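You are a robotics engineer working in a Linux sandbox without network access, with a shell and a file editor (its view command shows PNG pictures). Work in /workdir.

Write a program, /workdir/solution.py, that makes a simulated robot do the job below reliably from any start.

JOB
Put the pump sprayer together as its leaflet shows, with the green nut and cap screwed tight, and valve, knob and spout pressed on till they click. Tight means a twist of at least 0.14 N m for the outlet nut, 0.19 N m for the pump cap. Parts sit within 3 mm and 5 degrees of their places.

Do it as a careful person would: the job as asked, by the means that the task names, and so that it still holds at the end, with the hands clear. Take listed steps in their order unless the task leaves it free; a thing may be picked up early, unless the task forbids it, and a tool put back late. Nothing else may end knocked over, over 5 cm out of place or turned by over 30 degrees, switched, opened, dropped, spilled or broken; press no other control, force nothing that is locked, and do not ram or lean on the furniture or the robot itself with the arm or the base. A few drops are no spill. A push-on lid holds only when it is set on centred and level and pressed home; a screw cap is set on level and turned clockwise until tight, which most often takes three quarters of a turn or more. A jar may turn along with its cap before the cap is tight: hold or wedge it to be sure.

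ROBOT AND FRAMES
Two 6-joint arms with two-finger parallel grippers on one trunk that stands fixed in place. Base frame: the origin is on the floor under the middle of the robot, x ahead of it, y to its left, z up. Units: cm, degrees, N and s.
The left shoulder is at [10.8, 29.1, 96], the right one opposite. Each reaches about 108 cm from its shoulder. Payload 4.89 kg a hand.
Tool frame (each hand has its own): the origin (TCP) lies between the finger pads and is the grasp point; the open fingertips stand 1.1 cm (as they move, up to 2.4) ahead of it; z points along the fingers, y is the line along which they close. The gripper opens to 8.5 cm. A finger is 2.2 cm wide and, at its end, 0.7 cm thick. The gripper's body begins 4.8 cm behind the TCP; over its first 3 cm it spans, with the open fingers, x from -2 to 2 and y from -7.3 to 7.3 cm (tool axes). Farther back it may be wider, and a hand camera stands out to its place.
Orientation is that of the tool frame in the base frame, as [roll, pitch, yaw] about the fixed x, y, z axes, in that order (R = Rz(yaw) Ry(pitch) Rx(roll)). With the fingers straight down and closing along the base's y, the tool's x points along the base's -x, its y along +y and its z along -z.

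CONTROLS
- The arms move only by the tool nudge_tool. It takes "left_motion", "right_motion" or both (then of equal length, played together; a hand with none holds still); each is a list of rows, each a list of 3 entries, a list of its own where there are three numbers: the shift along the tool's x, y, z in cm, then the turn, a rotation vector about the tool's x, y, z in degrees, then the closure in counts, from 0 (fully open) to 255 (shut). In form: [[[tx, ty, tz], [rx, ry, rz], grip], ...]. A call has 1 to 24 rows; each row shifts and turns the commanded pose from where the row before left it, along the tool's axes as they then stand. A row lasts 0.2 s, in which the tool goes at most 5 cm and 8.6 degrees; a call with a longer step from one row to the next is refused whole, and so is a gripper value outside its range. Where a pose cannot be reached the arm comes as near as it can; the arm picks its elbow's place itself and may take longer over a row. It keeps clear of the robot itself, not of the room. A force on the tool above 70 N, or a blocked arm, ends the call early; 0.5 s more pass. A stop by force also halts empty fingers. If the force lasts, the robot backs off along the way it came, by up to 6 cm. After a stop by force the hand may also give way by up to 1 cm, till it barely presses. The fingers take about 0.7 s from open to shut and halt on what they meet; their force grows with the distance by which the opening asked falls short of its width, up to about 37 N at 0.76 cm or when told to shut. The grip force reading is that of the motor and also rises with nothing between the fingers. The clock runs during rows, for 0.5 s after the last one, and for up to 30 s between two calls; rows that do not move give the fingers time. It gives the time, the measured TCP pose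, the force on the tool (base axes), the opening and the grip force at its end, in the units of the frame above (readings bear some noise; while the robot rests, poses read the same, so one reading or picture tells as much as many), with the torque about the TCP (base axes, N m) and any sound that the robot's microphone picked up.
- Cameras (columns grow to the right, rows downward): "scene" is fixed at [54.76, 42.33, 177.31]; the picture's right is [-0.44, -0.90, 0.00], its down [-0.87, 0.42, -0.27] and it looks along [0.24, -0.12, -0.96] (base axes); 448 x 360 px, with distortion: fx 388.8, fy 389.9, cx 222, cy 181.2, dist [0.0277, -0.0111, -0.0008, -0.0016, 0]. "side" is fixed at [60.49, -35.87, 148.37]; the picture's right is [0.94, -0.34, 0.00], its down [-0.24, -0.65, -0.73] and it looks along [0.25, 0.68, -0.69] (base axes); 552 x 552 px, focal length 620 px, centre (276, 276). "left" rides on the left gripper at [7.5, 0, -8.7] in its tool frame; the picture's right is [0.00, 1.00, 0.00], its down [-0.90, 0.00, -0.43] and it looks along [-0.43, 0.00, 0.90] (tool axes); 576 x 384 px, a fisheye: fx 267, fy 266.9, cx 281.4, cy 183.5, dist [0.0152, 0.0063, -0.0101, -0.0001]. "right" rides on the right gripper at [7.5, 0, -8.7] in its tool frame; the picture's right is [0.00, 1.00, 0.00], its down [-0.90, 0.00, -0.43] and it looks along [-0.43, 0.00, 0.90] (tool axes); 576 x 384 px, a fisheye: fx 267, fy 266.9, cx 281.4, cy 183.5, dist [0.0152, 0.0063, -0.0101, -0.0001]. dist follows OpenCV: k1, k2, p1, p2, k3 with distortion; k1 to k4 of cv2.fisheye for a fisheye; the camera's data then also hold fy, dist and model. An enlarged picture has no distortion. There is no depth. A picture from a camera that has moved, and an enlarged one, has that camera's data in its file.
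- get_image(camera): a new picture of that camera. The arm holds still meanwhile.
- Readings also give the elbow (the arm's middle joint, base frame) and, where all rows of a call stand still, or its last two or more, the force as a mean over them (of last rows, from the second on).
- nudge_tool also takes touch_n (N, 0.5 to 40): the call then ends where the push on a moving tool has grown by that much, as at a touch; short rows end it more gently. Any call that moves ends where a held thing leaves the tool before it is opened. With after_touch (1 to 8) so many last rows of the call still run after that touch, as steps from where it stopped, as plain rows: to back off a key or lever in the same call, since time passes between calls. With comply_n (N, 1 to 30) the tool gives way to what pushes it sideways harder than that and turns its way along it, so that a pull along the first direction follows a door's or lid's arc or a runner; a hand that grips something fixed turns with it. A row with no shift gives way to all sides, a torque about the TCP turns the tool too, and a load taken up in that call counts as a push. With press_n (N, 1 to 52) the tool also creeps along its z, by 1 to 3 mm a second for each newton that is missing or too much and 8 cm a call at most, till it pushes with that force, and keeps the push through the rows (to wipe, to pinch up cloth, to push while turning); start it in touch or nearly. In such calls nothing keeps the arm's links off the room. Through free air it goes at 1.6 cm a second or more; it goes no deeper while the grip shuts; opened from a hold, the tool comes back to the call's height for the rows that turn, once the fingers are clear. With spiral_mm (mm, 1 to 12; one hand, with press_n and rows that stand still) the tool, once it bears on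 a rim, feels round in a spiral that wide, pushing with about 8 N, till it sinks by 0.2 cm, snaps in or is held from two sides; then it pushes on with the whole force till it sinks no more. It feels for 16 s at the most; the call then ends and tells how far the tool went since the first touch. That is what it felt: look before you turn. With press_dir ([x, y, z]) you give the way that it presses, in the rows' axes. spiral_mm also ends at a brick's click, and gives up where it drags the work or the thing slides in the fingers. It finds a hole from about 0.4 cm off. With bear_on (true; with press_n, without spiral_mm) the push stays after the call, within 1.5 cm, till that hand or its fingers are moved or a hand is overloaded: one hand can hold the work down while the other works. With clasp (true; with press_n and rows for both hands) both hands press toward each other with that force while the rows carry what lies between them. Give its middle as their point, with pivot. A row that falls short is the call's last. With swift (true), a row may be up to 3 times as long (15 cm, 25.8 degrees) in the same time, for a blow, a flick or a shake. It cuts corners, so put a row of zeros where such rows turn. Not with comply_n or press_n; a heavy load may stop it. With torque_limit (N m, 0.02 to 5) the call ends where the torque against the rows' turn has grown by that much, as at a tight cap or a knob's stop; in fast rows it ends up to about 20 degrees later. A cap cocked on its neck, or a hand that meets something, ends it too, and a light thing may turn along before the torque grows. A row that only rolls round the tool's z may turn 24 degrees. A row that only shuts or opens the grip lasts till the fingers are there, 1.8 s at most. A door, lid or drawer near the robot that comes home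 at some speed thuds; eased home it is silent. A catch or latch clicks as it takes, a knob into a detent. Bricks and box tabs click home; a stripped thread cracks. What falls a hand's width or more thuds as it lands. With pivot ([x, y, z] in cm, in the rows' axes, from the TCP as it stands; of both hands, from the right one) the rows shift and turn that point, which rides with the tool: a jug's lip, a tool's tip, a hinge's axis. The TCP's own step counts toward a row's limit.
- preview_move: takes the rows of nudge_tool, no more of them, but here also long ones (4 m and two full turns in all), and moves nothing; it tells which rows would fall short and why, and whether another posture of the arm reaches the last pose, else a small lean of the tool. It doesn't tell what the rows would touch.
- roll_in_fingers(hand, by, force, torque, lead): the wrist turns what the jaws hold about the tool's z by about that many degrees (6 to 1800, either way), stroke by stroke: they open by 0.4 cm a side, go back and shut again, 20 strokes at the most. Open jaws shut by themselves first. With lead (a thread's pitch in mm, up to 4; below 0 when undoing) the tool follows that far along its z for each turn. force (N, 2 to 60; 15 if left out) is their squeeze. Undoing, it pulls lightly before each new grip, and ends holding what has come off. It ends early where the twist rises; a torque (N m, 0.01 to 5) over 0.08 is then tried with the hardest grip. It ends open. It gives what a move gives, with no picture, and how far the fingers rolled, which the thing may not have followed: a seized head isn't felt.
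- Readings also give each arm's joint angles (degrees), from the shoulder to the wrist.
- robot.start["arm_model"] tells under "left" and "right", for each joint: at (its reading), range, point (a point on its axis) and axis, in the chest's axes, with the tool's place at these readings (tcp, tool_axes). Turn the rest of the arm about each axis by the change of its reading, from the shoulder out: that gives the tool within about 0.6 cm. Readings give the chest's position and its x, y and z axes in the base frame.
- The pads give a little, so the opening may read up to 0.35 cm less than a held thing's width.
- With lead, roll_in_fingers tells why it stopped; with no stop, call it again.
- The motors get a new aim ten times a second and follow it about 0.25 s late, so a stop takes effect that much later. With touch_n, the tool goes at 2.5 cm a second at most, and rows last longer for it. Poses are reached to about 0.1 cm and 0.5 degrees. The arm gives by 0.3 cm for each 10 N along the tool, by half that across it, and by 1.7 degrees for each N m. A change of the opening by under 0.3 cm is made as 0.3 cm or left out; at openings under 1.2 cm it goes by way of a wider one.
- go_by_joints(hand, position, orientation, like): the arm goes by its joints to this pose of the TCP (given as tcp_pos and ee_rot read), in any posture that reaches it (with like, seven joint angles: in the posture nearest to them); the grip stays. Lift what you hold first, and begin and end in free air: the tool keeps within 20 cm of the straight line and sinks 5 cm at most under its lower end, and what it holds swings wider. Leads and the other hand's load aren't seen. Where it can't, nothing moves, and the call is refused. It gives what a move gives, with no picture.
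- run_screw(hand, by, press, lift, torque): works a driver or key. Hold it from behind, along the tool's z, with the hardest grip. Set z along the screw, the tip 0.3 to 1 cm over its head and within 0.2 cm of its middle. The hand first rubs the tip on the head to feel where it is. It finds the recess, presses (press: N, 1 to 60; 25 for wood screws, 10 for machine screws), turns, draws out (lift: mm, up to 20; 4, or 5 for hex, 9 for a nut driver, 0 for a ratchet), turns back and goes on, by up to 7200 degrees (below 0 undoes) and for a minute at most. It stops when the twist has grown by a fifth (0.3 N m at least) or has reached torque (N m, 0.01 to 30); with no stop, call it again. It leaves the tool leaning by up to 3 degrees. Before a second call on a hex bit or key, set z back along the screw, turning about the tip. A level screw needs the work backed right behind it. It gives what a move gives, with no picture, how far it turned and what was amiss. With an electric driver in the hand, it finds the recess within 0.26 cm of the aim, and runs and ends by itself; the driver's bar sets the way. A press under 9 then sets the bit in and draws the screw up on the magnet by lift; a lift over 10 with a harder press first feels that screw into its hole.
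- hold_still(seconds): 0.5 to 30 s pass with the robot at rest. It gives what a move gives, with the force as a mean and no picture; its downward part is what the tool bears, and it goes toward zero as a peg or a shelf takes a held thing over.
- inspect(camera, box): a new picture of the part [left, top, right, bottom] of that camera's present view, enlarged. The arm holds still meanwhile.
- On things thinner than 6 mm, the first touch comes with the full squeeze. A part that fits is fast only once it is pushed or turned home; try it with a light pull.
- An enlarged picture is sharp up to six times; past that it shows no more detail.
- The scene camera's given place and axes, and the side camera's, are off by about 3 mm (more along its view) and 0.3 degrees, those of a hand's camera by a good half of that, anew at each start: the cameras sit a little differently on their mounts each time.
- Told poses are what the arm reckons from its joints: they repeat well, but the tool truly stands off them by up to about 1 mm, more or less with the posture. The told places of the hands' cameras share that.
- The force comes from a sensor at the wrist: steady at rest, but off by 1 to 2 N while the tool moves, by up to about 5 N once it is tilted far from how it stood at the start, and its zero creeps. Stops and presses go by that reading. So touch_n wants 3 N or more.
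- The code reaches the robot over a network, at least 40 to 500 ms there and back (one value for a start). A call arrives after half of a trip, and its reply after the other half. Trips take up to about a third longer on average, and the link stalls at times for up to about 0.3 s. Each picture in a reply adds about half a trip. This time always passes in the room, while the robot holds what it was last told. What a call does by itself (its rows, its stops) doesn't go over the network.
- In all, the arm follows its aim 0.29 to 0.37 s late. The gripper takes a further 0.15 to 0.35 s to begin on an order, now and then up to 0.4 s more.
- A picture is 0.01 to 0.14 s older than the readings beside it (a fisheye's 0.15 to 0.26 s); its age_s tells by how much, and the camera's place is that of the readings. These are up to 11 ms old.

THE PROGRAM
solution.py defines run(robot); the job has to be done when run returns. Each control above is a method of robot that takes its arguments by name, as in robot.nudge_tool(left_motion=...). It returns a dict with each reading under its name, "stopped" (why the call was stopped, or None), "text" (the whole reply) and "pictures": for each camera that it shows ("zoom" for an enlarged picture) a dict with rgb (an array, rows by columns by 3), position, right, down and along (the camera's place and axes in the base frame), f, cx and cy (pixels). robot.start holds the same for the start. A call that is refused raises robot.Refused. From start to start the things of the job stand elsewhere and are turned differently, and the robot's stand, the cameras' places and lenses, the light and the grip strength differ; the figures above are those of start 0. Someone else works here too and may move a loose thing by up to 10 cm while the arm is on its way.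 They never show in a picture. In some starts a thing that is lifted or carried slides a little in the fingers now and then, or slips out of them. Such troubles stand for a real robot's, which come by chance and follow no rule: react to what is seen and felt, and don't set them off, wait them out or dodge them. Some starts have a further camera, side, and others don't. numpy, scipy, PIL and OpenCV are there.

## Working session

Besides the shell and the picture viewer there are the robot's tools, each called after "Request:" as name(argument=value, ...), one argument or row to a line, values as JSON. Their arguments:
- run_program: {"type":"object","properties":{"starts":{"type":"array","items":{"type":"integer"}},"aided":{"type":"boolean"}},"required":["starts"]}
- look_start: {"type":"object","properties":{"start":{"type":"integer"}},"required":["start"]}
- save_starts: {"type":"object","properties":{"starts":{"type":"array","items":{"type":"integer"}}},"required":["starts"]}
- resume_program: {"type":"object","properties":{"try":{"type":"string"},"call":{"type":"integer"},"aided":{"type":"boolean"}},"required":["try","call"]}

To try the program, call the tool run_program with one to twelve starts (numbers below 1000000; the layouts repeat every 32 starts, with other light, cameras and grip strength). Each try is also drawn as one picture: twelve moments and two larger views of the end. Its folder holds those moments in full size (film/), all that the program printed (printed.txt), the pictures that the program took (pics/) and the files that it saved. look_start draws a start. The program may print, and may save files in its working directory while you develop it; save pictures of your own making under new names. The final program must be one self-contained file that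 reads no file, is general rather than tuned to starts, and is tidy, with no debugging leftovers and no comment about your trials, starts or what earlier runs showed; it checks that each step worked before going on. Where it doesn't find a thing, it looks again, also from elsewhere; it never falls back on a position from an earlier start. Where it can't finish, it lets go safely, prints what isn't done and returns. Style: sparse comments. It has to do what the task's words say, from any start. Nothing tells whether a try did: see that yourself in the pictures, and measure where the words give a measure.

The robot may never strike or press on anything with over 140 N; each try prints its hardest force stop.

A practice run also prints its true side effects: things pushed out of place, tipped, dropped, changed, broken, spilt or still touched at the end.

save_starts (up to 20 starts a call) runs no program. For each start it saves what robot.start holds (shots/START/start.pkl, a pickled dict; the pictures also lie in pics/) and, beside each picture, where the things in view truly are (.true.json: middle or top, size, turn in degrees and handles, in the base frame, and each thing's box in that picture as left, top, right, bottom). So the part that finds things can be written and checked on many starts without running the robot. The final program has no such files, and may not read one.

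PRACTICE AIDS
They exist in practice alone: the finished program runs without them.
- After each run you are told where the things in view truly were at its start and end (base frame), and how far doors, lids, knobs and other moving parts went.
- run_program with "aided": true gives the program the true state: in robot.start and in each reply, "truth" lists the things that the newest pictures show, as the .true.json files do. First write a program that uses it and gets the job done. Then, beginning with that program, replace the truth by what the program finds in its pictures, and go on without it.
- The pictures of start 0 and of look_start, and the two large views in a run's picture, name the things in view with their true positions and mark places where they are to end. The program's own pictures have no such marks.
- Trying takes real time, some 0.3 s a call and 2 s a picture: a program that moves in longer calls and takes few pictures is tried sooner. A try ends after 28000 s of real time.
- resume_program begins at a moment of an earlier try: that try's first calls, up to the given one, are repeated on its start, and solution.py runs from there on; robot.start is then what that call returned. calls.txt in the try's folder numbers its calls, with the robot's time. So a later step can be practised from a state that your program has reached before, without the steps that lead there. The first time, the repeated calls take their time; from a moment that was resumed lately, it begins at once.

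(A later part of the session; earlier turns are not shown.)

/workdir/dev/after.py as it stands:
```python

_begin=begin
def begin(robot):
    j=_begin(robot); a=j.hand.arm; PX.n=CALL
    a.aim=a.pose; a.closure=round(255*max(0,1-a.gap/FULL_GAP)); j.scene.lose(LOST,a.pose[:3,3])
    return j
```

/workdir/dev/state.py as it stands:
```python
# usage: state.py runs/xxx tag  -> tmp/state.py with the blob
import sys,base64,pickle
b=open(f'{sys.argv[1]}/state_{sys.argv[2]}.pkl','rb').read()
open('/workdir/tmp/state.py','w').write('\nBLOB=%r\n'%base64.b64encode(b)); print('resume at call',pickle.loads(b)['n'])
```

Request:
run_program(
  starts=[401,402,403,404,405,406,407,408,409,410,411,412],
)

```text
start 401: the program ran to its end; ended at 1025 s after 553 calls; force stops 0; side effects: none; picture: runs/069_start401/film.png
truly, at the start (base frame, cm): sprayer tank middle [66.6, 37.6, 78.5], turned 8.0 degrees; suction tube middle [71.2, 56.4, 79.1], turned -113.0 degrees; sealing ring middle [88.0, 37.2, 72.4], turned -31.0 degrees; pump barrel middle [90.1, 46.6, 73.7], turned -11.0 degrees; pump plunger middle [77.2, 53.8, 80.0], turned -113.0 degrees; outlet nut middle [67.5, 2.6, 73.4], turned 99.0 degrees; safety valve middle [80.7, 13.7, 73.2], turned 139.0 degrees; pump cap middle [84.0, 24.9, 73.5], turned 24.0 degrees; pump knob middle [85.1, 2.8, 73.5], turned -65.0 degrees; spray spout middle [63.4, 12.4, 72.9], turned -1.0 degrees; parts block middle [77.0, 53.9, 75.7], turned -113.0 degrees; spout rest middle [67.2, 24.3, 73.2], turned -90.0 degrees
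truly, at the end (base frame, cm): sprayer tank middle [65.1, 37.4, 78.5], turned 30.0 degrees; suction tube middle [58.5, 33.5, 79.1], turned -115.0 degrees; sealing ring middle [62.5, 35.9, 82.8], turned -13.0 degrees; pump barrel middle [62.5, 35.9, 80.9], turned 21.0 degrees; pump plunger middle [62.4, 35.8, 83.6], turned -109.0 degrees; outlet nut middle [58.6, 33.5, 84.7], turned 141.0 degrees; safety valve middle [64.8, 31.9, 84.4], turned -99.0 degrees; pump cap middle [62.5, 35.8, 84.9], turned 54.0 degrees; pump knob middle [62.4, 35.8, 90.6], turned -41.0 degrees; spray spout middle [57.4, 32.8, 87.4], turned 30.0 degrees
truly, parts that move: brown carton right top flap turns from 90 (shut) to 0 (open) degrees: -0 at the start, -0 to -0 on the way, -0 at the end
The tube is in place.
The nut is in place.
valve: the valve cannot be made out in the fingers; trying again
The valve is in place.
The ring is in place.
The barrel is in place.
The plunger is in place.
The cap is in place.
The knob is in place.
The spout is in place.

start 402: the program ran to its end; ended at 741 s after 476 calls; force stops 0; side effects: none; picture: runs/069_start402/film.png
truly, at the start (base frame, cm): sprayer tank middle [82.4, 30.2, 78.5], turned -15.0 degrees; suction tube middle [72.9, 45.3, 79.1], turned -87.0 degrees; sealing ring middle [80.1, 0.7, 72.4], turned -44.0 degrees; pump barrel middle [83.8, 53.8, 76.9], turned 77.0 degrees; pump plunger middle [79.4, 45.6, 80.0], turned -87.0 degrees; outlet nut middle [65.5, 1.5, 73.4], turned -19.0 degrees; safety valve middle [66.4, 10.3, 73.2], turned -47.0 degrees; pump cap middle [74.8, 10.2, 73.5], turned -90.0 degrees; pump knob middle [87.7, 11.6, 73.5], turned 180.0 degrees; spray spout middle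 [63.0, 22.9, 72.9], turned -75.0 degrees; parts block middle [79.1, 45.6, 75.7], turned -87.0 degrees; spout rest middle [72.2, 19.3, 73.2], turned -90.0 degrees
truly, at the end (base frame, cm): sprayer tank middle [82.0, 29.1, 78.5], turned -37.0 degrees; suction tube middle [76.0, 33.7, 79.1], turned -149.0 degrees; sealing ring middle [79.7, 31.1, 82.8], turned -77.0 degrees; pump barrel middle [79.6, 30.9, 80.9], turned -7.0 degrees; pump plunger middle [79.6, 31.0, 83.6], turned -122.0 degrees; outlet nut middle [76.0, 33.7, 84.7], turned 83.0 degrees; safety valve middle [76.9, 27.3, 84.4], turned -142.0 degrees; pump cap middle [79.6, 30.9, 84.8], turned -118.0 degrees; pump knob middle [79.6, 31.0, 90.6], turned -168.0 degrees; spray spout middle [74.9, 34.5, 87.4], turned -37.0 degrees
The tube is in place.
The nut is in place.
The valve is in place.
The ring is in place.
The barrel is in place.
The plunger is in place.
The cap is in place.
The knob is in place.
The spout is in place.

start 403: the program ran to its end; ended at 870 s after 480 calls; force stops 0; side effects: none; picture: runs/069_start403/film.png
truly, at the start (base frame, cm): sprayer tank middle [73.9, -39.7, 78.5], turned -69.0 degrees; suction tube middle [78.2, -19.6, 79.1], turned -137.0 degrees; sealing ring middle [55.0, -58.6, 72.4], turned -88.0 degrees; pump barrel middle [88.6, -18.3, 76.9], turned -60.0 degrees; pump plunger middle [82.6, -24.4, 80.0], turned -137.0 degrees; outlet nut middle [45.5, -39.5, 73.4], turned -138.0 degrees; safety valve middle [55.0, -27.1, 73.2], turned -104.0 degrees; pump cap middle [68.4, -55.6, 73.5], turned -95.0 degrees; pump knob middle [61.6, -64.3, 73.5], turned 136.0 degrees; spray spout middle [43.8, -55.4, 72.9], turned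 134.0 degrees; spout rest middle [57.6, -37.4, 73.2], turned -135.0 degrees
truly, at the end (base frame, cm): sprayer tank middle [73.2, -40.0, 78.5], turned -89.0 degrees; suction tube middle [73.1, -32.4, 79.1], turned -165.0 degrees; sealing ring middle [73.1, -36.8, 82.8], turned -66.0 degrees; pump barrel middle [73.1, -37.0, 80.9], turned -59.0 degrees; pump plunger middle [73.2, -36.9, 83.6], turned -175.0 degrees; outlet nut middle [73.2, -32.4, 84.7], turned -179.0 degrees; safety valve middle [68.6, -37.0, 84.4], turned 48.0 degrees; pump cap middle [73.2, -37.0, 84.9], turned -84.0 degrees; pump knob middle [73.2, -36.9, 90.6], turned 166.0 degrees; spray spout middle [73.1, -31.0, 87.4], turned -90.0 degrees
The tube is in place.
The nut is in place.
The valve is in place.
The ring is in place.
The barrel is in place.
The plunger is in place.
The cap is in place.
The knob is in place.
The spout is in place.

start 404: the program ran to its end; ended at 966 s after 513 calls; force stops 0; side effects: none; picture: runs/069_start404/film.png
truly, at the start (base frame, cm): sprayer tank middle [82.9, 15.2, 78.5], turned -87.0 degrees; suction tube middle [65.1, 43.7, 79.1], turned -92.0 degrees; sealing ring middle [68.2, 7.6, 72.4], turned -88.0 degrees; pump barrel middle [85.3, 43.6, 76.9], turned 41.0 degrees; pump plunger middle [71.6, 43.5, 80.0], turned -92.0 degrees; outlet nut middle [79.4, 1.6, 73.4], turned 153.0 degrees; safety valve middle [61.8, 17.5, 73.2], turned 10.0 degrees; pump cap middle [90.1, 33.2, 73.5], turned 95.0 degrees; pump knob middle [67.1, 52.5, 73.5], turned -21.0 degrees; spray spout middle [61.1, 27.0, 72.9], turned 124.0 degrees; spout rest middle [67.2, 24.3, 73.2], turned -90.0 degrees; parts block middle [71.4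, 43.6, 75.7], turned -92.0 degrees
truly, at the end (base frame, cm): sprayer tank middle [83.2, 15.2, 78.5], turned -99.0 degrees; suction tube middle [84.5, 22.7, 79.1], turned -124.0 degrees; sealing ring middle [83.7, 18.2, 82.8], turned -88.0 degrees; pump barrel middle [83.6, 18.2, 80.9], turned 42.0 degrees; pump plunger middle [83.7, 18.1, 83.6], turned -129.0 degrees; outlet nut middle [84.5, 22.7, 84.7], turned 121.0 degrees; safety valve middle [79.2, 18.9, 84.4], turned -168.0 degrees; pump cap middle [83.7, 18.1, 84.9], turned 98.0 degrees; pump knob middle [83.7, 18.1, 90.6], turned -55.0 degrees; spray spout middle [84.7, 24.0, 87.4], turned -100.0 degrees
The tube is in place.
The nut is in place.
The valve is in place.
The ring is in place.
The barrel is in place.
The plunger is in place.
The cap is in place.
The knob is in place.
The spout is in place.

start 405: the program ran to its end; ended at 853 s after 504 calls; force stops 0; side effects: none; picture: runs/069_start405/film.png
truly, at the start (base frame, cm): sprayer tank middle [63.6, 34.4, 78.5], turned -17.0 degrees; suction tube middle [56.3, 52.2, 79.1], turned -87.0 degrees; sealing ring middle [69.7, 20.7, 72.4], turned 175.0 degrees; pump barrel middle [50.5, 57.1, 76.9], turned -63.0 degrees; pump plunger middle [62.8, 52.6, 80.0], turned -87.0 degrees; outlet nut middle [59.1, 5.7, 73.4], turned 26.0 degrees; safety valve middle [67.1, 12.2, 73.2], turned 125.0 degrees; pump cap middle [71.1, 5.3, 73.5], turned 164.0 degrees; pump knob middle [81.9, 24.9, 73.5], turned -64.0 degrees; spray spout middle [79.7, 7.0, 72.9], turned 90.0 degrees; parts block middle [62.5, 52.6, 75.7], turned -87.0 degrees; spout rest middle [62.2, 24.3, 73.2], turned -90.0 degrees
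truly, at the end (base frame, cm): sprayer tank middle [62.1, 33.1, 78.5], turned -35.0 degrees; suction tube middle [55.9, 37.5, 79.1], turned -158.0 degrees; sealing ring middle [59.6, 34.7, 82.8], turned 169.0 degrees; pump barrel middle [59.5, 34.8, 80.9], turned -155.0 degrees; pump plunger middle [59.5, 34.8, 83.7], turned -121.0 degrees; outlet nut middle [55.8, 37.5, 84.7], turned 73.0 degrees; safety valve middle [57.0, 31.1, 84.4], turned -134.0 degrees; pump cap middle [59.6, 34.8, 84.8], turned 159.0 degrees; pump knob middle [59.5, 34.8, 90.6], turned -54.0 degrees; spray spout middle [54.7, 38.2, 87.4], turned -35.0 degrees
The tube is in place.
The nut is in place.
The valve is in place.
The ring is in place.
The barrel is in place.
The plunger is in place.
The cap is in place.
The knob is in place.
The spout is in place.

start 406: the program ran to its end; ended at 983 s after 492 calls; force stops 0; side effects: none; picture: runs/069_start406/film.png
truly, at the start (base frame, cm): sprayer tank middle [82.9, 26.4, 78.5], turned 87.0 degrees; suction tube middle [72.5, 45.8, 79.1], turned -81.0 degrees; sealing ring middle [84.1, 5.7, 72.4], turned -92.0 degrees; pump barrel middle [66.7, 48.9, 76.9], turned 83.0 degrees; pump plunger middle [78.9, 46.8, 80.0], turned -81.0 degrees; outlet nut middle [67.4, 12.0, 73.4], turned 33.0 degrees; safety valve middle [58.2, 17.5, 73.2], turned 132.0 degrees; pump cap middle [71.1, 3.1, 73.5], turned 176.0 degrees; pump knob middle [58.9, 36.2, 73.5], turned 50.0 degrees; spray spout middle [90.7, 8.0, 72.9], turned -97.0 degrees; parts block middle [78.7, 46.8, 75.7], turned -81.0 degrees; spout rest middle [67.2, 19.3, 73.2], turned -90.0 degrees
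truly, at the end (base frame, cm): sprayer tank middle [83.8, 25.5, 78.5], turned 66.0 degrees; suction tube middle [80.7, 18.6, 79.1], turned -109.0 degrees; sealing ring middle [82.6, 22.8, 82.8], turned -98.0 degrees; pump barrel middle [82.5, 22.7, 80.9], turned 43.0 degrees; pump plunger middle [82.6, 22.7, 83.6], turned -107.0 degrees; outlet nut middle [80.8, 18.6, 84.7], turned 135.0 degrees; safety valve middle [86.8, 20.9, 84.4], turned 174.0 degrees; pump cap middle [82.6, 22.8, 84.8], turned 171.0 degrees; pump knob middle [82.6, 22.7, 90.6], turned 37.0 degrees; spray spout middle [80.2, 17.3, 87.4], turned 66.0 degrees
The tube is in place.
The nut is in place.
The valve is in place.
The ring is in place.
The barrel is in place.
The plunger is in place.
The cap is in place.
The knob is in place.
The spout is in place.

start 407: the program ran to its end; ended at 801 s after 514 calls; force stops 0; side effects: none; picture: runs/069_start407/film.png
truly, at the start (base frame, cm): sprayer tank middle [84.3, 31.1, 78.5], turned -32.0 degrees; suction tube middle [69.4, 49.1, 79.1], turned -98.0 degrees; sealing ring middle [73.2, -2.1, 72.4], turned 39.0 degrees; pump barrel middle [94.6, 49.9, 76.9], turned 163.0 degrees; pump plunger middle [75.8, 48.1, 80.0], turned -98.0 degrees; outlet nut middle [89.2, 16.3, 73.4], turned 180.0 degrees; safety valve middle [64.8, 28.1, 73.2], turned 76.0 degrees; pump cap middle [86.2, 8.7, 73.5], turned 38.0 degrees; pump knob middle [64.5, 9.9, 73.5], turned 113.0 degrees; spray spout middle [78.1, -3.8, 73.1], turned -70.0 degrees; parts block middle [75.6, 48.2, 75.7], turned -98.0 degrees; spout rest middle [72.2, 19.3, 73.2], turned -90.0 degrees
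truly, at the end (base frame, cm): sprayer tank middle [83.4, 30.2, 78.5], turned -62.0 degrees; suction tube middle [79.8, 36.9, 79.1], turned 158.0 degrees; sealing ring middle [82.0, 32.7, 82.8], turned -1.0 degrees; pump barrel middle [82.0, 32.7, 80.9], turned 66.0 degrees; pump plunger middle [82.0, 32.8, 83.6], turned -148.0 degrees; outlet nut middle [79.8, 36.8, 84.7], turned 102.0 degrees; safety valve middle [78.0, 30.6, 84.4], turned -163.0 degrees; pump cap middle [82.0, 32.8, 84.9], turned -19.0 degrees; pump knob middle [82.0, 32.8, 90.6], turned 135.0 degrees; spray spout middle [79.2, 38.0, 87.4], turned -62.0 degrees
The tube is in place.
The nut is in place.
The valve is in place.
The ring is in place.
The barrel is in place.
The plunger is in place.
The cap is in place.
The knob is in place.
The spout is in place.

start 408: the program ran to its end; ended at 773 s after 497 calls; force stops 0; side effects: none; picture: runs/069_start408/film.png
truly, at the start (base frame, cm): sprayer tank middle [73.3, 41.6, 78.5], turned -44.0 degrees; suction tube middle [61.7, 59.2, 79.1], turned -93.0 degrees; sealing ring middle [79.7, 23.1, 72.4], turned -26.0 degrees; pump barrel middle [76.1, 12.8, 73.8], turned 136.0 degrees; pump plunger middle [68.2, 58.8, 80.0], turned -93.0 degrees; outlet nut middle [54.0, 28.1, 73.4], turned -26.0 degrees; safety valve middle [82.6, 9.7, 73.2], turned -51.0 degrees; pump cap middle [65.9, 21.4, 73.5], turned -115.0 degrees; pump knob middle [56.1, 16.9, 73.5], turned -29.0 degrees; spray spout middle [54.2, 45.5, 72.9], turned 56.0 degrees; spout rest middle [62.2, 29.3, 73.2], turned -90.0 degrees; parts block middle [68.0, 58.8, 75.7], turned -93.0 degrees
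truly, at the end (base frame, cm): sprayer tank middle [72.8, 40.8, 78.5], turned -53.0 degrees; suction tube middle [68.1, 46.8, 79.1], turned -169.0 degrees; sealing ring middle [71.1, 43.2, 82.8], turned -3.0 degrees; pump barrel middle [70.9, 43.1, 80.9], turned -82.0 degrees; pump plunger middle [70.9, 43.1, 83.6], turned -112.0 degrees; outlet nut middle [68.2, 46.8, 84.7], turned -152.0 degrees; safety valve middle [67.3, 40.3, 84.4], turned -139.0 degrees; pump cap middle [71.0, 43.1, 84.9], turned -147.0 degrees; pump knob middle [70.9, 43.1, 90.6], turned -2.0 degrees; spray spout middle [67.3, 47.9, 87.4], turned -52.0 degrees
The tube is in place.
The nut is in place.
The valve is in place.
The ring is in place.
The barrel is in place.
The plunger is in place.
The cap is in place.
The knob is in place.
The spout is in place.

start 409: the program ran to its end; ended at 929 s after 551 calls; force stops 0; side effects: none; picture: runs/069_start409/film.png
truly, at the start (base frame, cm): sprayer tank middle [75.7, 35.5, 78.5], turned -35.0 degrees; suction tube middle [73.0, 52.0, 79.1], turned -73.0 degrees; sealing ring middle [68.0, 5.5, 72.4], turned -174.0 degrees; pump barrel middle [58.8, 44.9, 76.9], turned -56.0 degrees; pump plunger middle [79.2, 53.8, 80.0], turned -73.0 degrees; outlet nut middle [76.0, 19.7, 73.4], turned 35.0 degrees; safety valve middle [85.1, 13.7, 73.2], turned -14.0 degrees; pump cap middle [88.4, 5.0, 73.5], turned 147.0 degrees; pump knob middle [66.6, 14.2, 73.5], turned 77.0 degrees; spray spout middle [58.7, 29.9, 72.9], turned 7.0 degrees; spout rest middle [67.2, 24.3, 73.2], turned -90.0 degrees
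truly, at the end (base frame, cm): sprayer tank middle [75.7, 35.7, 78.5], turned -51.0 degrees; suction tube middle [71.0, 41.6, 79.1], turned -156.0 degrees; sealing ring middle [73.8, 38.0, 82.8], turned -144.0 degrees; pump barrel middle [73.8, 38.0, 80.9], turned -67.0 degrees; pump plunger middle [73.9, 38.1, 83.6], turned -106.0 degrees; outlet nut middle [70.9, 41.6, 84.7], turned -75.0 degrees; safety valve middle [70.3, 35.1, 84.4], turned 100.0 degrees; pump cap middle [73.8, 38.0, 84.9], turned 180.0 degrees; pump knob middle [73.9, 38.1, 90.6], turned 102.0 degrees; spray spout middle [70.1, 42.6, 87.4], turned -51.0 degrees
The tube is in place.
The nut is in place.
valve: the valve was missed; trying again
The valve is in place.
The ring is in place.
The barrel is in place.
The plunger is in place.
The cap is in place.
The knob is in place.
The spout is in place.

start 410: the program ran to its end; ended at 608 s after 350 calls; force stops 0; side effects: none; picture: runs/069_start410/film.png
truly, at the start (base frame, cm): sprayer tank middle [75.9, -38.3, 78.5], turned -78.0 degrees; suction tube middle [76.7, -16.6, 79.1], turned -139.0 degrees; sealing ring middle [46.9, -45.6, 72.4], turned -74.0 degrees; pump barrel middle [93.7, -27.8, 76.9], turned 67.0 degrees; pump plunger middle [80.9, -21.5, 80.0], turned -139.0 degrees; outlet nut middle [55.1, -50.6, 73.4], turned 66.0 degrees; safety valve middle [67.8, -19.3, 73.2], turned 163.0 degrees; pump cap middle [63.0, -66.8, 73.5], turned -52.0 degrees; pump knob middle [67.4, -52.5, 73.5], turned -169.0 degrees; spray spout middle [50.2, -59.3, 72.9], turned -154.0 degrees; parts block middle [80.8, -21.3, 75.7], turned -139.0 degrees; spout rest middle [57.6, -37.4, 73.2], turned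 -135.0 degrees
truly, at the end (base frame, cm): sprayer tank middle [76.4, -38.0, 78.5], turned -73.0 degrees; suction tube middle [74.2, -30.7, 79.1], turned -142.0 degrees; sealing ring middle [75.5, -35.1, 84.3], turned -28.0 degrees; pump barrel middle [93.7, -27.8, 76.9], turned 67.0 degrees; pump plunger middle [80.9, -21.5, 80.0], turned -139.0 degrees; outlet nut middle [74.2, -30.7, 84.7], turned 53.0 degrees; safety valve middle [71.2, -36.5, 84.4], turned 71.0 degrees; pump cap middle [63.0, -66.8, 73.5], turned -52.0 degrees; pump knob middle [67.4, -52.5, 73.5], turned -169.0 degrees; spray spout middle [50.2, -59.3, 72.9], turned -154.0 degrees
The tube is in place.
The nut is in place.
The valve is in place.
ring: the ring left the fingers; trying again
ring: there is no room to take the ring; trying again
ring: there is no room to take the ring; trying again
ring: there is no room to take the ring; trying again
ring: there is no room to take the ring; trying again
ring: there is no room to take the ring; trying again
ring: there is no room to take the ring; trying again
ring: there is no room to take the ring; trying again
Not mounted: ring, barrel, plunger, cap, knob, spout. The reason: there is no room to take the ring.

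start 411: the program ran to its end; ended at 773 s after 481 calls; force stops 0; side effects: none; picture: runs/069_start411/film.png
truly, at the start (base frame, cm): sprayer tank middle [80.7, 35.5, 78.5], turned -35.0 degrees; suction tube middle [72.1, 51.3, 79.1], turned -64.0 degrees; sealing ring middle [86.2, 0.5, 72.4], turned -174.0 degrees; pump barrel middle [72.2, 57.2, 76.9], turned -35.0 degrees; pump plunger middle [78.0, 54.2, 80.0], turned -64.0 degrees; outlet nut middle [63.4, 9.6, 73.4], turned -9.0 degrees; safety valve middle [81.8, 18.8, 73.2], turned -98.0 degrees; pump cap middle [63.8, 35.0, 73.5], turned -43.0 degrees; pump knob middle [76.9, 8.1, 73.5], turned -117.0 degrees; spray spout middle [88.4, 12.0, 72.9], turned -144.0 degrees; parts block middle [77.8, 54.0, 75.7], turned -64.0 degrees
truly, at the end (base frame, cm): sprayer tank middle [80.6, 36.2, 78.5], turned -46.0 degrees; suction tube middle [75.4, 41.7, 79.1], turned -163.0 degrees; sealing ring middle [78.7, 38.4, 82.8], turned 164.0 degrees; pump barrel middle [78.6, 38.3, 80.9], turned -92.0 degrees; pump plunger middle [78.6, 38.4, 83.6], turned -85.0 degrees; outlet nut middle [75.3, 41.7, 84.7], turned 73.0 degrees; safety valve middle [75.2, 35.2, 84.4], turned -147.0 degrees; pump cap middle [78.5, 38.4, 84.9], turned -95.0 degrees; pump knob middle [78.6, 38.4, 90.6], turned -94.0 degrees; spray spout middle [74.4, 42.7, 87.4], turned -46.0 degrees
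The tube is in place.
The nut is in place.
The valve is in place.
The ring is in place.
The barrel is in place.
The plunger is in place.
The cap is in place.
The knob is in place.
The spout is in place.

start 412: the program ran to its end; ended at 1056 s after 520 calls; force stops 0; side effects: none; picture: runs/069_start412/film.png
truly, at the start (base frame, cm): sprayer tank middle [84.5, 35.4, 78.5], turned -25.0 degrees; suction tube middle [73.2, 50.0, 79.1], turned -90.0 degrees; sealing ring middle [63.9, 15.9, 72.4], turned 71.0 degrees; pump barrel middle [72.0, 57.6, 76.9], turned 92.0 degrees; pump plunger middle [79.7, 50.0, 80.0], turned -90.0 degrees; outlet nut middle [69.6, 2.3, 73.4], turned 136.0 degrees; safety valve middle [93.6, 21.8, 73.2], turned 25.0 degrees; pump cap middle [72.6, 15.8, 73.5], turned 114.0 degrees; pump knob middle [87.5, 2.1, 73.5], turned 158.0 degrees; spray spout middle [86.5, 9.8, 72.9], turned 97.0 degrees; parts block middle [79.5, 50.0, 75.7], turned -90.0 degrees
truly, at the end (base frame, cm): sprayer tank middle [85.0, 35.4, 78.5], turned -31.0 degrees; suction tube middle [78.6, 39.3, 79.1], turned -155.0 degrees; sealing ring middle [82.5, 36.9, 82.8], turned 29.0 degrees; pump barrel middle [82.5, 36.9, 80.9], turned 11.0 degrees; pump plunger middle [82.5, 36.9, 83.6], turned -111.0 degrees; outlet nut middle [78.5, 39.3, 84.7], turned 84.0 degrees; safety valve middle [80.1, 33.0, 84.4], turned -148.0 degrees; pump cap middle [82.5, 36.9, 84.9], turned 90.0 degrees; pump knob middle [82.5, 36.9, 90.6], turned -178.0 degrees; spray spout middle [77.4, 40.0, 87.4], turned -31.0 degrees
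truly, parts that move: brown carton right top flap turns from 90 (shut) to 0 (open) degrees: -0 at the start, -0 to -0 on the way, -0 at the end
The tube is in place.
The nut is in place.
The valve is in place.
The ring is in place.
The barrel is in place.
The plunger is in place.
The cap is in place.
The knob is in place.
The spout is in place.
```

```bash
cd /workdir && ls runs/069_start410 runs/069_start410/film && tail -110 runs/069_start410/calls.txt | cut -c1-220 && ls runs/069_start410/pics | tail -40
```

```text
runs/069_start410:
calls.txt
film
film.png
pics
printed.txt
solution.py

runs/069_start410/film:
00_0s.png
01_43s.png
02_68s.png
03_94s.png
04_134s.png
05_168s.png
06_214s.png
07_265s.png
08_329s.png
09_406s.png
10_503s.png
11_608s.png
241 389.3 s hold_still
242 389.4 s inspect
243 395.5 s nudge_tool
244 396.6 s hold_still
245 396.7 s inspect
246 401.8 s nudge_tool
247 402.9 s hold_still
248 403.0 s inspect
249 406.5 s nudge_tool
250 407.6 s hold_still
251 407.7 s inspect
252 415.4 s nudge_tool
253 416.5 s hold_still
254 416.6 s inspect
255 420.5 s nudge_tool
256 421.6 s hold_still
257 421.7 s inspect
258 427.4 s nudge_tool
259 429.6 s nudge_tool
260 430.7 s hold_still
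261 430.8 s inspect
262 437.1 s nudge_tool
263 438.4 s nudge_tool
264 439.9 s nudge_tool
265 442.4 s nudge_tool
266 443.4 s hold_still
267 443.5 s inspect
268 448.4 s nudge_tool
269 449.6 s hold_still
270 449.6 s inspect
271 453.2 s nudge_tool
272 454.3 s hold_still
273 454.4 s inspect
274 461.2 s nudge_tool
275 462.3 s nudge_tool
276 463.6 s nudge_tool
277 465.8 s nudge_tool
278 466.9 s hold_still
279 467.0 s inspect
280 470.9 s nudge_tool
281 472.0 s hold_still
282 472.1 s inspect
283 477.8 s nudge_tool
284 479.9 s nudge_tool
285 481.0 s hold_still
286 481.1 s inspect
287 486.9 s nudge_tool
288 488.0 s nudge_tool
289 489.6 s nudge_tool
290 492.1 s nudge_tool
291 493.1 s hold_still
292 493.2 s inspect
293 498.4 s nudge_tool
294 499.4 s hold_still
295 499.6 s inspect
296 503.0 s nudge_tool
297 504.1 s hold_still
298 504.2 s inspect
299 510.1 s nudge_tool
300 511.4 s nudge_tool
301 512.9 s nudge_tool
302 515.3 s nudge_tool
303 516.4 s hold_still
304 516.5 s inspect
305 520.4 s nudge_tool
306 521.5 s hold_still
307 521.6 s inspect
308 527.3 s nudge_tool
309 529.4 s nudge_tool
310 530.5 s hold_still
311 530.6 s inspect
312 536.0 s nudge_tool
313 537.1 s nudge_tool
314 538.6 s nudge_tool
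315 541.0 s nudge_tool
316 542.1 s hold_still
317 542.2 s inspect
318 547.3 s nudge_tool
319 548.4 s hold_still
320 548.5 s inspect
321 552.0 s nudge_tool
322 553.1 s hold_still
323 553.2 s inspect
324 558.5 s nudge_tool
325 559.8 s nudge_tool
326 561.1 s nudge_tool
327 563.4 s nudge_tool
328 564.5 s hold_still
329 564.6 s inspect
330 568.7 s nudge_tool
331 569.8 s hold_still
332 569.9 s inspect
333 572.9 s nudge_tool
334 574.0 s hold_still
335 574.1 s inspect
336 579.8 s nudge_tool
337 581.1 s nudge_tool
338 582.4 s nudge_tool
339 584.8 s nudge_tool
340 585.9 s hold_still
341 586.0 s inspect
342 591.1 s nudge_tool
343 592.2 s hold_still
344 592.3 s inspect
345 595.8 s nudge_tool
346 596.8 s hold_still
347 596.9 s inspect
348 603.0 s nudge_tool
349 604.3 s nudge_tool
350 607.6 s nudge_tool
307_zoom.json
307_zoom.png
311_zoom.json
311_zoom.png
317_zoom.json
317_zoom.png
320_zoom.json
320_zoom.png
325_zoom.json
325_zoom.png
331_zoom.json
331_zoom.png
334_zoom.json
334_zoom.png
338_zoom.json
338_zoom.png
344_zoom.json
344_zoom.png
347_zoom.json
347_zoom.png
352_zoom.json
352_zoom.png
358_zoom.json
358_zoom.png
361_zoom.json
361_zoom.png
364_zoom.json
364_zoom.png
371_zoom.json
371_zoom.png
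374_zoom.json
374_zoom.png
377_zoom.json
377_zoom.png
383_zoom.json
383_zoom.png
387_zoom.json
387_zoom.png
390_zoom.json
390_zoom.png
```

View /workdir/runs/069_start410/film.png

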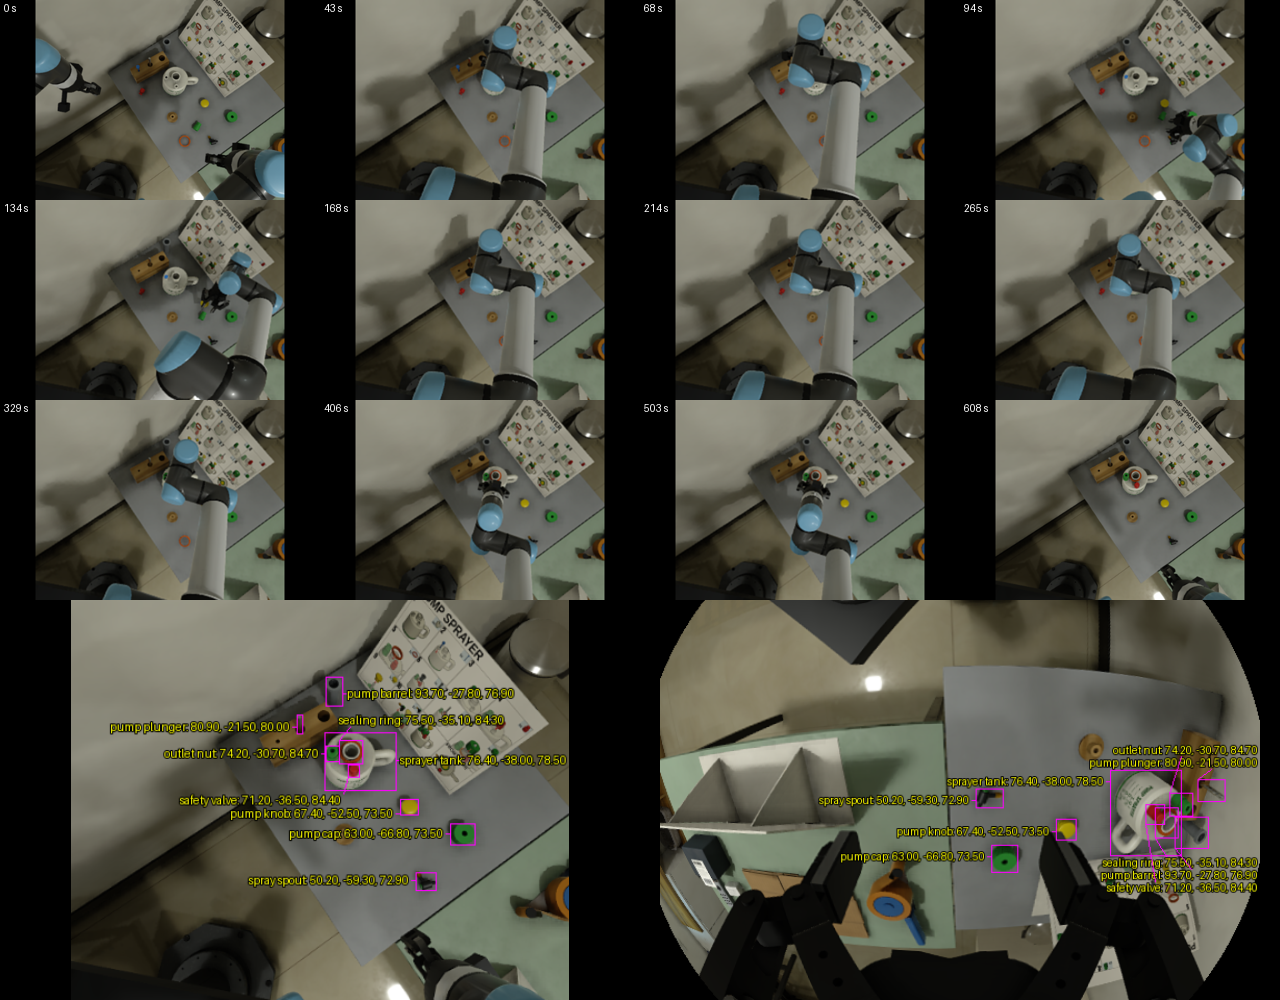

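```bash
cd /workdir && sed -n 205,245p runs/069_start410/calls.txt | cut -c1-200; ls runs/069_start410/pics/*.png | xargs -n1 basename | tr '\n' ' '; cat mont.py | head -30; cat after.sh; cat dev/one.py
```

```text
205 339.1 s nudge_tool
206 341.0 s nudge_tool
207 342.9 s nudge_tool
208 343.8 s nudge_tool
209 345.1 s nudge_tool
210 346.4 s nudge_tool
211 347.5 s hold_still
212 347.6 s inspect
213 349.5 s nudge_tool
214 352.2 s nudge_tool
215 353.3 s hold_still
216 353.4 s inspect
217 354.4 s nudge_tool
218 356.5 s nudge_tool
219 358.0 s nudge_tool
220 359.1 s nudge_tool
221 362.5 s nudge_tool
222 363.6 s hold_still
223 363.7 s inspect
224 365.1 s nudge_tool
225 366.2 s nudge_tool
226 366.7 s nudge_tool
227 368.0 s nudge_tool
228 369.5 s nudge_tool
229 370.6 s hold_still
230 370.7 s inspect
231 373.4 s nudge_tool
232 374.6 s hold_still
233 374.6 s inspect
234 378.4 s nudge_tool
235 379.5 s hold_still
236 379.6 s inspect
237 385.6 s nudge_tool
238 386.7 s nudge_tool
239 387.8 s hold_still
240 387.9 s inspect
241 389.3 s hold_still
242 389.4 s inspect
243 395.5 s nudge_tool
244 396.6 s hold_still
245 396.7 s inspect
000_left.png 000_right.png 000_scene.png 000_side.png 004_zoom.png 005_zoom.png 006_zoom.png 007_zoom.png 008_zoom.png 009_zoom.png 010_zoom.png 011_zoom.png 012_zoom.png 016_zoom.png 018_zoom.png 022_zoom.png 026_zoom.png 029_zoom.png 034_zoom.png 043_zoom.png 057_zoom.png 062_zoom.png 065_zoom.png 069_zoom.png 074_zoom.png 077_zoom.png 080_zoom.png 084_zoom.png 087_zoom.png 097_zoom.png 106_zoom.png 114_zoom.png 129_zoom.png 152_zoom.png 175_zoom.png 190_zoom.png 201_zoom.png 207_zoom.png 214_zoom.png 223_zoom.png 231_zoom.png 245_zoom.png 249_zoom.png 256_zoom.png 264_zoom.png 267_zoom.png 270_zoom.png 275_zoom.png 277_zoom.png 280_zoom.png 283_zoom.png 287_zoom.png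 290_zoom.png 293_zoom.png 298_zoom.png 304_zoom.png 307_zoom.png 311_zoom.png 317_zoom.png 320_zoom.png 325_zoom.png 331_zoom.png 334_zoom.png 338_zoom.png 344_zoom.png 347_zoom.png 352_zoom.png 358_zoom.png 361_zoom.png 364_zoom.png 371_zoom.png 374_zoom.png 377_zoom.png 383_zoom.png 387_zoom.png 390_zoom.png import sys, cv2, numpy as np
def mont(files, out, cols=2, h=None, label=True):
    ims=[cv2.imread(f) if isinstance(f,str) else f for f in files]
    if h: ims=[cv2.resize(i,(int(i.shape[1]*h/i.shape[0]),h),interpolation=cv2.INTER_AREA if h<i.shape[0] else cv2.INTER_CUBIC) for i in ims]
    H=max(i.shape[0] for i in ims); W=max(i.shape[1] for i in ims)
    rows=(len(ims)+cols-1)//cols
    M=np.zeros((H*rows,W*cols,3),np.uint8)
    for k,i in enumerate(ims):
        i=i.copy()
        if label and isinstance(files[k],str):
            cv2.putText(i,'/'.join(files[k].split('/')[-3:])[-34:].replace('/pics',''),(3,12),0,0.4,(0,255,255),1)
        M[(k//cols)*H:(k//cols)*H+i.shape[0],(k%cols)*W:(k%cols)*W+i.shape[1]]=i
    cv2.imwrite(out,M)
if __name__=='__main__':
    mont(sys.argv[4:],sys.argv[1],int(sys.argv[2]),int(sys.argv[3]) or None)
#!/bin/bash
# after.sh run tag lost call
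python3 dev/state.py runs/$1 $2; echo "LOST='$3'; CALL=$4" >> tmp/state.py; ./build.sh dev/hooks.py tmp/state.py dev/e0.py dev/after.py $5

_m=Job.mount
def mount(s,name):
    _m(s,name)
    if name==LOST: raise SystemExit
Job.mount=mount
```

```bash
cd /workdir && P=runs/069_start410/pics; python3 mont.py tmp/m410.png 4 300 $P/231_zoom.png $P/245_zoom.png $P/249_zoom.png $P/256_zoom.png $P/264_zoom.png $P/267_zoom.png $P/270_zoom.png $P/275_zoom.png $P/277_zoom.png $P/280_zoom.png $P/283_zoom.png $P/287_zoom.png; cat dev/after.py; cat dev/state.py; cat dev/e0.py; cat dev/hooks.py
```

```text
_begin=begin
def begin(robot):
    j=_begin(robot); a=j.hand.arm; PX.n=CALL
    a.aim=a.pose; a.closure=round(255*max(0,1-a.gap/FULL_GAP)); j.scene.lose(LOST,a.pose[:3,3])
    return j
# usage: state.py runs/xxx tag  -> tmp/state.py with the blob
import sys,base64,pickle
b=open(f'{sys.argv[1]}/state_{sys.argv[2]}.pkl','rb').read()
open('/workdir/tmp/state.py','w').write('\nBLOB=%r\n'%base64.b64encode(b)); print('resume at call',pickle.loads(b)['n'])

def wrapm(cls,name,after=None,before=None):
    f=getattr(cls,name)
    def g(s,*a,**k):
        if before: before(s,*a,**k)
        t=time.process_time(); r=f(s,*a,**k)
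        if after: after(s,r,time.process_time()-t,*a,**k)
        return r
    setattr(cls,name,g)
def in_tank(sc,p): return apply(inv(sc.poses['tank']),p)
wrapm(Bench,'choose',lambda s,r,t,name,goals: log('plan',name,round(r[0].cost,2),*(() if r[0].tool is None else ('mount' if r[1] is goals else 'any' if not r[1] else 'up' if r[1].poses[0][2,2]>.9 else 'lie','' if r[2] else 'CLAMP','tilt',round(angle(r[0].tool[:3,2],-Z)),'roll',round(s.hand.arm.posture(r[0].tool).roll[0]))),'cpu %.1f'%t))
wrapm(Hand,'take',lambda s,r,t,name,plan,*a: log('took',name,s.arm.gap,plan.width,s.arm.read('grip_force'),s.arm.read('force')),lambda s,name,*a: log('take',name,s.scene.middle(name),'tilt %.0f'%angle(s.scene.poses[name][:3,2],Z),tr(name)))
wrapm(Bench,'find',lambda s,r,t,name: log('found',s.scene.middle(name),s.scene.poses[name][:3,2],tr(name),'cpu %.1f'%t),lambda s,name: print('FIND',name))
wrapm(Bench,'make_room',lambda s,r,t,name,*a: print('MAKE ROOM',name,r,'cpu %.0f'%t))
wrapm(Bench,'study',None,lambda s,name: print('STUDY',name))
wrapm(Hand,'lower',lambda s,r,t,d: log('lowered to',in_tank(s.scene,s.foot),s.arm.read('force')),lambda s,d: log('lower from',in_tank(s.scene,s.foot),tr(s.held)))
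wrapm(Arm,'press',lambda s,r,t,f: log('press',f,s.read('force'),'tips %.2f'%(s.pose[2,3]-72-fingertip(s.gap))))
wrapm(Arm,'wind',lambda s,r,t,d,f,**k: log('wind %.0f'%r[0],'F',s.read('force').round(),'T %.2f'%s.read('torque')[2],'tips %.2f'%(s.pose[2,3]-72-fingertip(s.gap)),'gap',s.gap))
wrapm(Job,'tighten',lambda s,r,t,*a: print('tighten',a[1],a[3],'%.2f'%a[2],'-> %d %.2f'%r))
wrapm(Job,'mount',lambda s,r,t,name: (log('done',name,'cpu %.0f'%t,tr(name),tr('tank')),save_state(name,s)))
wrapm(Bench,'survey',lambda s,r,t: log('survey cpu %.0f'%t,{k:(s.scene.middle(k)[:2]-PX.truth[k]['centre'][:2]).round(1).tolist() if k in s.scene.poses and k in PX.truth else k in s.scene.poses for k in THINGS}))
wrapm(Bench,'prepare',lambda s,r,t: (log('mount',s.hand.camera.mount),save_state('cal',s)))
wrapm(Bench,'free_hand',None,lambda s: log('free_hand',s.hand.held))
_search=Scene.search
def search(s,view,name,*a,**k):
    QUIET[0]+=1; t=time.process_time()
    try: f=_search(s,view,name,*a,**k)
    finally: QUIET[0]-=1
    if JOB[0] and JOB[0].hand: dump(view,s.whole(name),f,f.pose if f.pose is not None else HOME,(dict(s.__dict__),0,0,0,0),'SEARCH %.1fs'%(time.process_time()-t))
    return f
Scene.search=search
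_T=Trouble.__init__
NT=[0]
def _init(s,*a):
    _T(s,*a); NT[0]+=1
    if NT[0]>24 or PX.t>3000: print('Not mounted: DEV LIMIT'); raise SystemExit
    log('TROUBLE',*a,'<',' '.join(f.name for f in traceback.extract_stack()[-9:-1] if f.name!='g'))
Trouble.__init__=_init
_run=run; _Job=Job
def begin(robot):
    global PX
    if 'BLOB' in globals(): j=load_state(robot,BLOB,_Job)
    else: PX=Proxy(robot); j=_Job(PX); j.tag=None
    JOB[0]=j
    return j
def run(robot):
    global Job
    j=begin(robot)
    if j.tag:
        j.prepare=lambda: None
        done=PARTS[:PARTS.index(j.tag)+1] if j.tag in PARTS else ()
        m=j.mount; j.mount=lambda name: None if name in done else m(name)
    Job=lambda robot: j
    try: _run(PX)
    except SystemExit: pass
    _print('real cpu %.0f'%time.process_time())
def photo(j,tag):
    h,sc=j.hand,j.scene
    v=h.camera.view(apply(sc.poses['tank'],np.vstack([circle(6.5,10),circle(3,19)])))
    cv2.imwrite('p_%s.jpg'%tag,draw(v,[])); return v
_examine=Scene.examine
def examine(s,views,name,point):
    QUIET[0]+=1; DEPTH[0]+=1; t=time.process_time()
    try: f=_examine(s,views,name,point)
    finally: QUIET[0]-=1; DEPTH[0]-=1
    t=time.process_time()-t
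    for i,v in enumerate(views): dump(v,SHAPES[name],f,shift(point-SHAPES[name].middle),(dict(s.__dict__),point,0,0,0),'EXAMINE %.0fs'%t if i==0 else None)
    if f.score: log('   at',apply(f.pose,SHAPES[name].middle),'tilt %.0f'%angle(f.pose[:3,2],Z),tr(name))
    return f
Scene.examine=examine
wrapm(Bench,'slide_tank',lambda s,r,t,name,*a: print('SLIDE TANK',name,r,'cpu %.0f'%t,s.scene.poses['tank'][:2,3],tr('tank')))
wrapm(Hand,'load',lambda s,r,t: log('load %.1f'%r))
wrapm(Hand,'has_caught',lambda s,r,t,l: r and print('CAUGHT',s.held))

# ======== dev hooks
import sys, pickle, base64, os, traceback, time
np.set_printoptions(precision=2,suppress=True,linewidth=170)
_print=print
LOGF=[None]; SAID=[]
def wr(*a):
    if LOGF[0] is None: LOGF[0]=open('log.txt','w')
    _print(*a,file=LOGF[0],flush=True)
def log(*a): wr('#%d t%.0f'%(PX.n,PX.t),*a)
def print(*a,**k):
    log('PRINT',*a)
    if sys.exc_info()[0] and not issubclass(sys.exc_info()[0],(Trouble,Lost)): wr(traceback.format_exc()); _print(traceback.format_exc()[-600:])
    if 'is in place' not in str(a[0]) and (len(SAID)<0 or 'Not mounted' in str(a[0])): SAID.append(1); _print('#%d'%PX.n,*a,**k)
class Proxy:
    def __init__(s,rb,n=0): s.rb=rb; s.n=n; s.start=rb.start; s.Refused=rb.Refused; s.truth={}; s.t=0; s.note(rb.start)
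    def note(s,r):
        for t in r.get('truth',[]) or []:
            k=t['name'].split()[-1]; o=s.truth.get(k)
            s.truth[k]=dict(t,n=s.n)
    def __getattr__(s,k):
        f=getattr(s.rb,k)
        def g(**kw):
            r=f(**kw); s.n+=1; s.t=r.get('t',s.t); s.note(r)
            extra=[l for l in r.get('text','').split('\n') if l.split(':')[0] not in r and not l.startswith(('left_','right_','chest'))] if k not in('inspect','get_image') else []
            if r.get('stopped') or extra or r.get('heard'): wr('   #%d t%.0f %s: %s %s %s'%(s.n,s.t,k,(r.get('stopped') or '').split('; the commanded')[0].replace('the force on the tool changed by as much as was asked','touch').replace('stopped in ',''),r.get('heard') or '',' '.join(extra)[:260]))
            return r
        return g
PX=None; SHOT=[0]; JOB=[None]
def tr(name):
    t=PX.truth.get(name)
    return '' if not t else 'truth@%d %s tilt %s yaw %s'%(t['n'],t['centre'],t.get('tilt'),t.get('yaw'))
def draw(view, items, scale=1):
    im=np.clip(view.rgb[...,::-1],0,255).astype(np.uint8).copy()
    for shape,pose in items:
        if pose is None: continue
        for p in outline(view,shape,pose,160).pixels:
            cv2.circle(im,(int(p[0]*16),int(p[1]*16)),9,(255,0,255),-1,cv2.LINE_AA,4)
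    return im
def flat(s): return dict(s.__dict__,members=[(flat(m),a) for m,a in s.members])
def shape_name(shape): return next((k for k,v in SHAPES.items() if v is shape or shape.members and v is shape.members[0][0]),'work')
def dump(view,shape,f,g,args,kind='fit',axes=np.eye(3)):
    name=shape_name(shape)
    SHOT[0]+=1; tag='v%04d_%02d_%s'%(PX.n,SHOT[0]%100,name)
    cv2.imwrite(tag+'.jpg',draw(view,[(shape,f.pose)]),[cv2.IMWRITE_JPEG_QUALITY,80])
    pickle.dump((dict(view.__dict__,cache={},rgb=cv2.imencode('.jpg',np.clip(view.rgb,0,255).astype(np.uint8),[cv2.IMWRITE_JPEG_QUALITY,97])[1],robot=flat(view.robot),things=flat(view.things)),name,flat(shape),*args,f.pose),open(tag+'.pkl','wb'))
    if kind is None: return
    if f.pose is not None: log('  '+kind,tag,'%.2f'%f.score,'d',(apply(f.pose,shape.middle)-apply(g,shape.middle))@axes,'r',(g[:3,:3]@rotation_between(g,f.pose)@axes).round(1))
    else: log('  '+kind,tag,'none')
_locate,_refine=locate,refine
QUIET=[0]; DEPTH=[0]
def locate(views,shape,guesses,spread,slack,axes=np.eye(3),keep_height=True):
    DEPTH[0]+=1
    try: f=_locate(views,shape,guesses,spread,slack,axes,keep_height)
    finally: DEPTH[0]-=1
    if views[0].size[0]<700 and not QUIET[0]:
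        dump(views[0],shape,f,guesses[len(guesses)//2] if len(guesses)>10 else guesses[0],(guesses,spread,slack,axes,keep_height),'fit',axes)
    return f
def refine(views,shape,guess,slack,*a,**k):
    f=_refine(views,shape,guess,slack,*a,**k)
    if not DEPTH[0] and not QUIET[0]: dump(views[0],shape,f,guess,([guess],0,slack,np.eye(3),True),'VERIFY')
    return f
def save_state(tag,job):
    h=job.hand
    st=dict(n=PX.n,scene=dict(job.scene.__dict__),white=job.overhead.white,side=h.arm.side,cam=(h.camera.white,h.camera.mount),tag=tag,
            held=(h.held,h.hold,h.width),arms=[(a.aim,a.closure,a.first_heading,a.clicked) for a in job.arms],
            start={k:v for k,v in PX.start.items() if k in('arm_model','chest position')},
            lens={k:(p['f'],p['cx'],p['cy'],p['rgb'].shape) for k,p in PX.start['pictures'].items()})
    pickle.dump(st,open('state_%s.pkl'%tag,'wb')); log('saved',tag)
def load_state(robot,blob,cls):
    global PX
    st=pickle.loads(base64.b64decode(blob))
    PX=Proxy(robot,st['n']); s=dict(robot.start); s.update(st['start'])
    if 'left_tcp_pos' not in s: s.update(robot.hold_still(seconds=0.5)); PX.n+=1
    s['pictures']={k:dict(f=f,cx=cx,cy=cy,rgb=np.zeros(sh,np.uint8)) for k,(f,cx,cy,sh) in st['lens'].items()}
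    PX.start=s; job=cls(PX)
    for a,v in zip(job.arms,st['arms']): a.aim,a.closure,a.first_heading,a.clicked=v
    job.scene.__dict__.update(st['scene'])
    job.overhead.white=st['white']
    job.hand=h=Hand(PX,job.arms[st['side']=='right'],job.scene); h.camera.white,h.camera.mount=st['cam']; h.held,h.hold,h.width=st['held']
    job.tag=st['tag']
    return job
_follow=Arm.follow
def follow(s,poses,**k):
    h=JOB[0].hand if JOB[0] else None
    if h and h.held and len(poses)>3 and not k:
        z=[p[2,3] for p in (s.aim,*poses)]; ex=max(z)-max(z[0],z[-1])
        log('carry',h.held,len(poses),'z %.0f %.0f %.0f'%(z[0],max(z),z[-1]),'HIGH %.0f'%ex if ex>6 else '')
        if ex>6: pickle.dump((s.aim,poses[-1]),open('high_%d.pkl'%PX.n,'wb')); save_state('high%d'%PX.n,JOB[0])
    return _follow(s,poses,**k)
Arm.follow=follow
```

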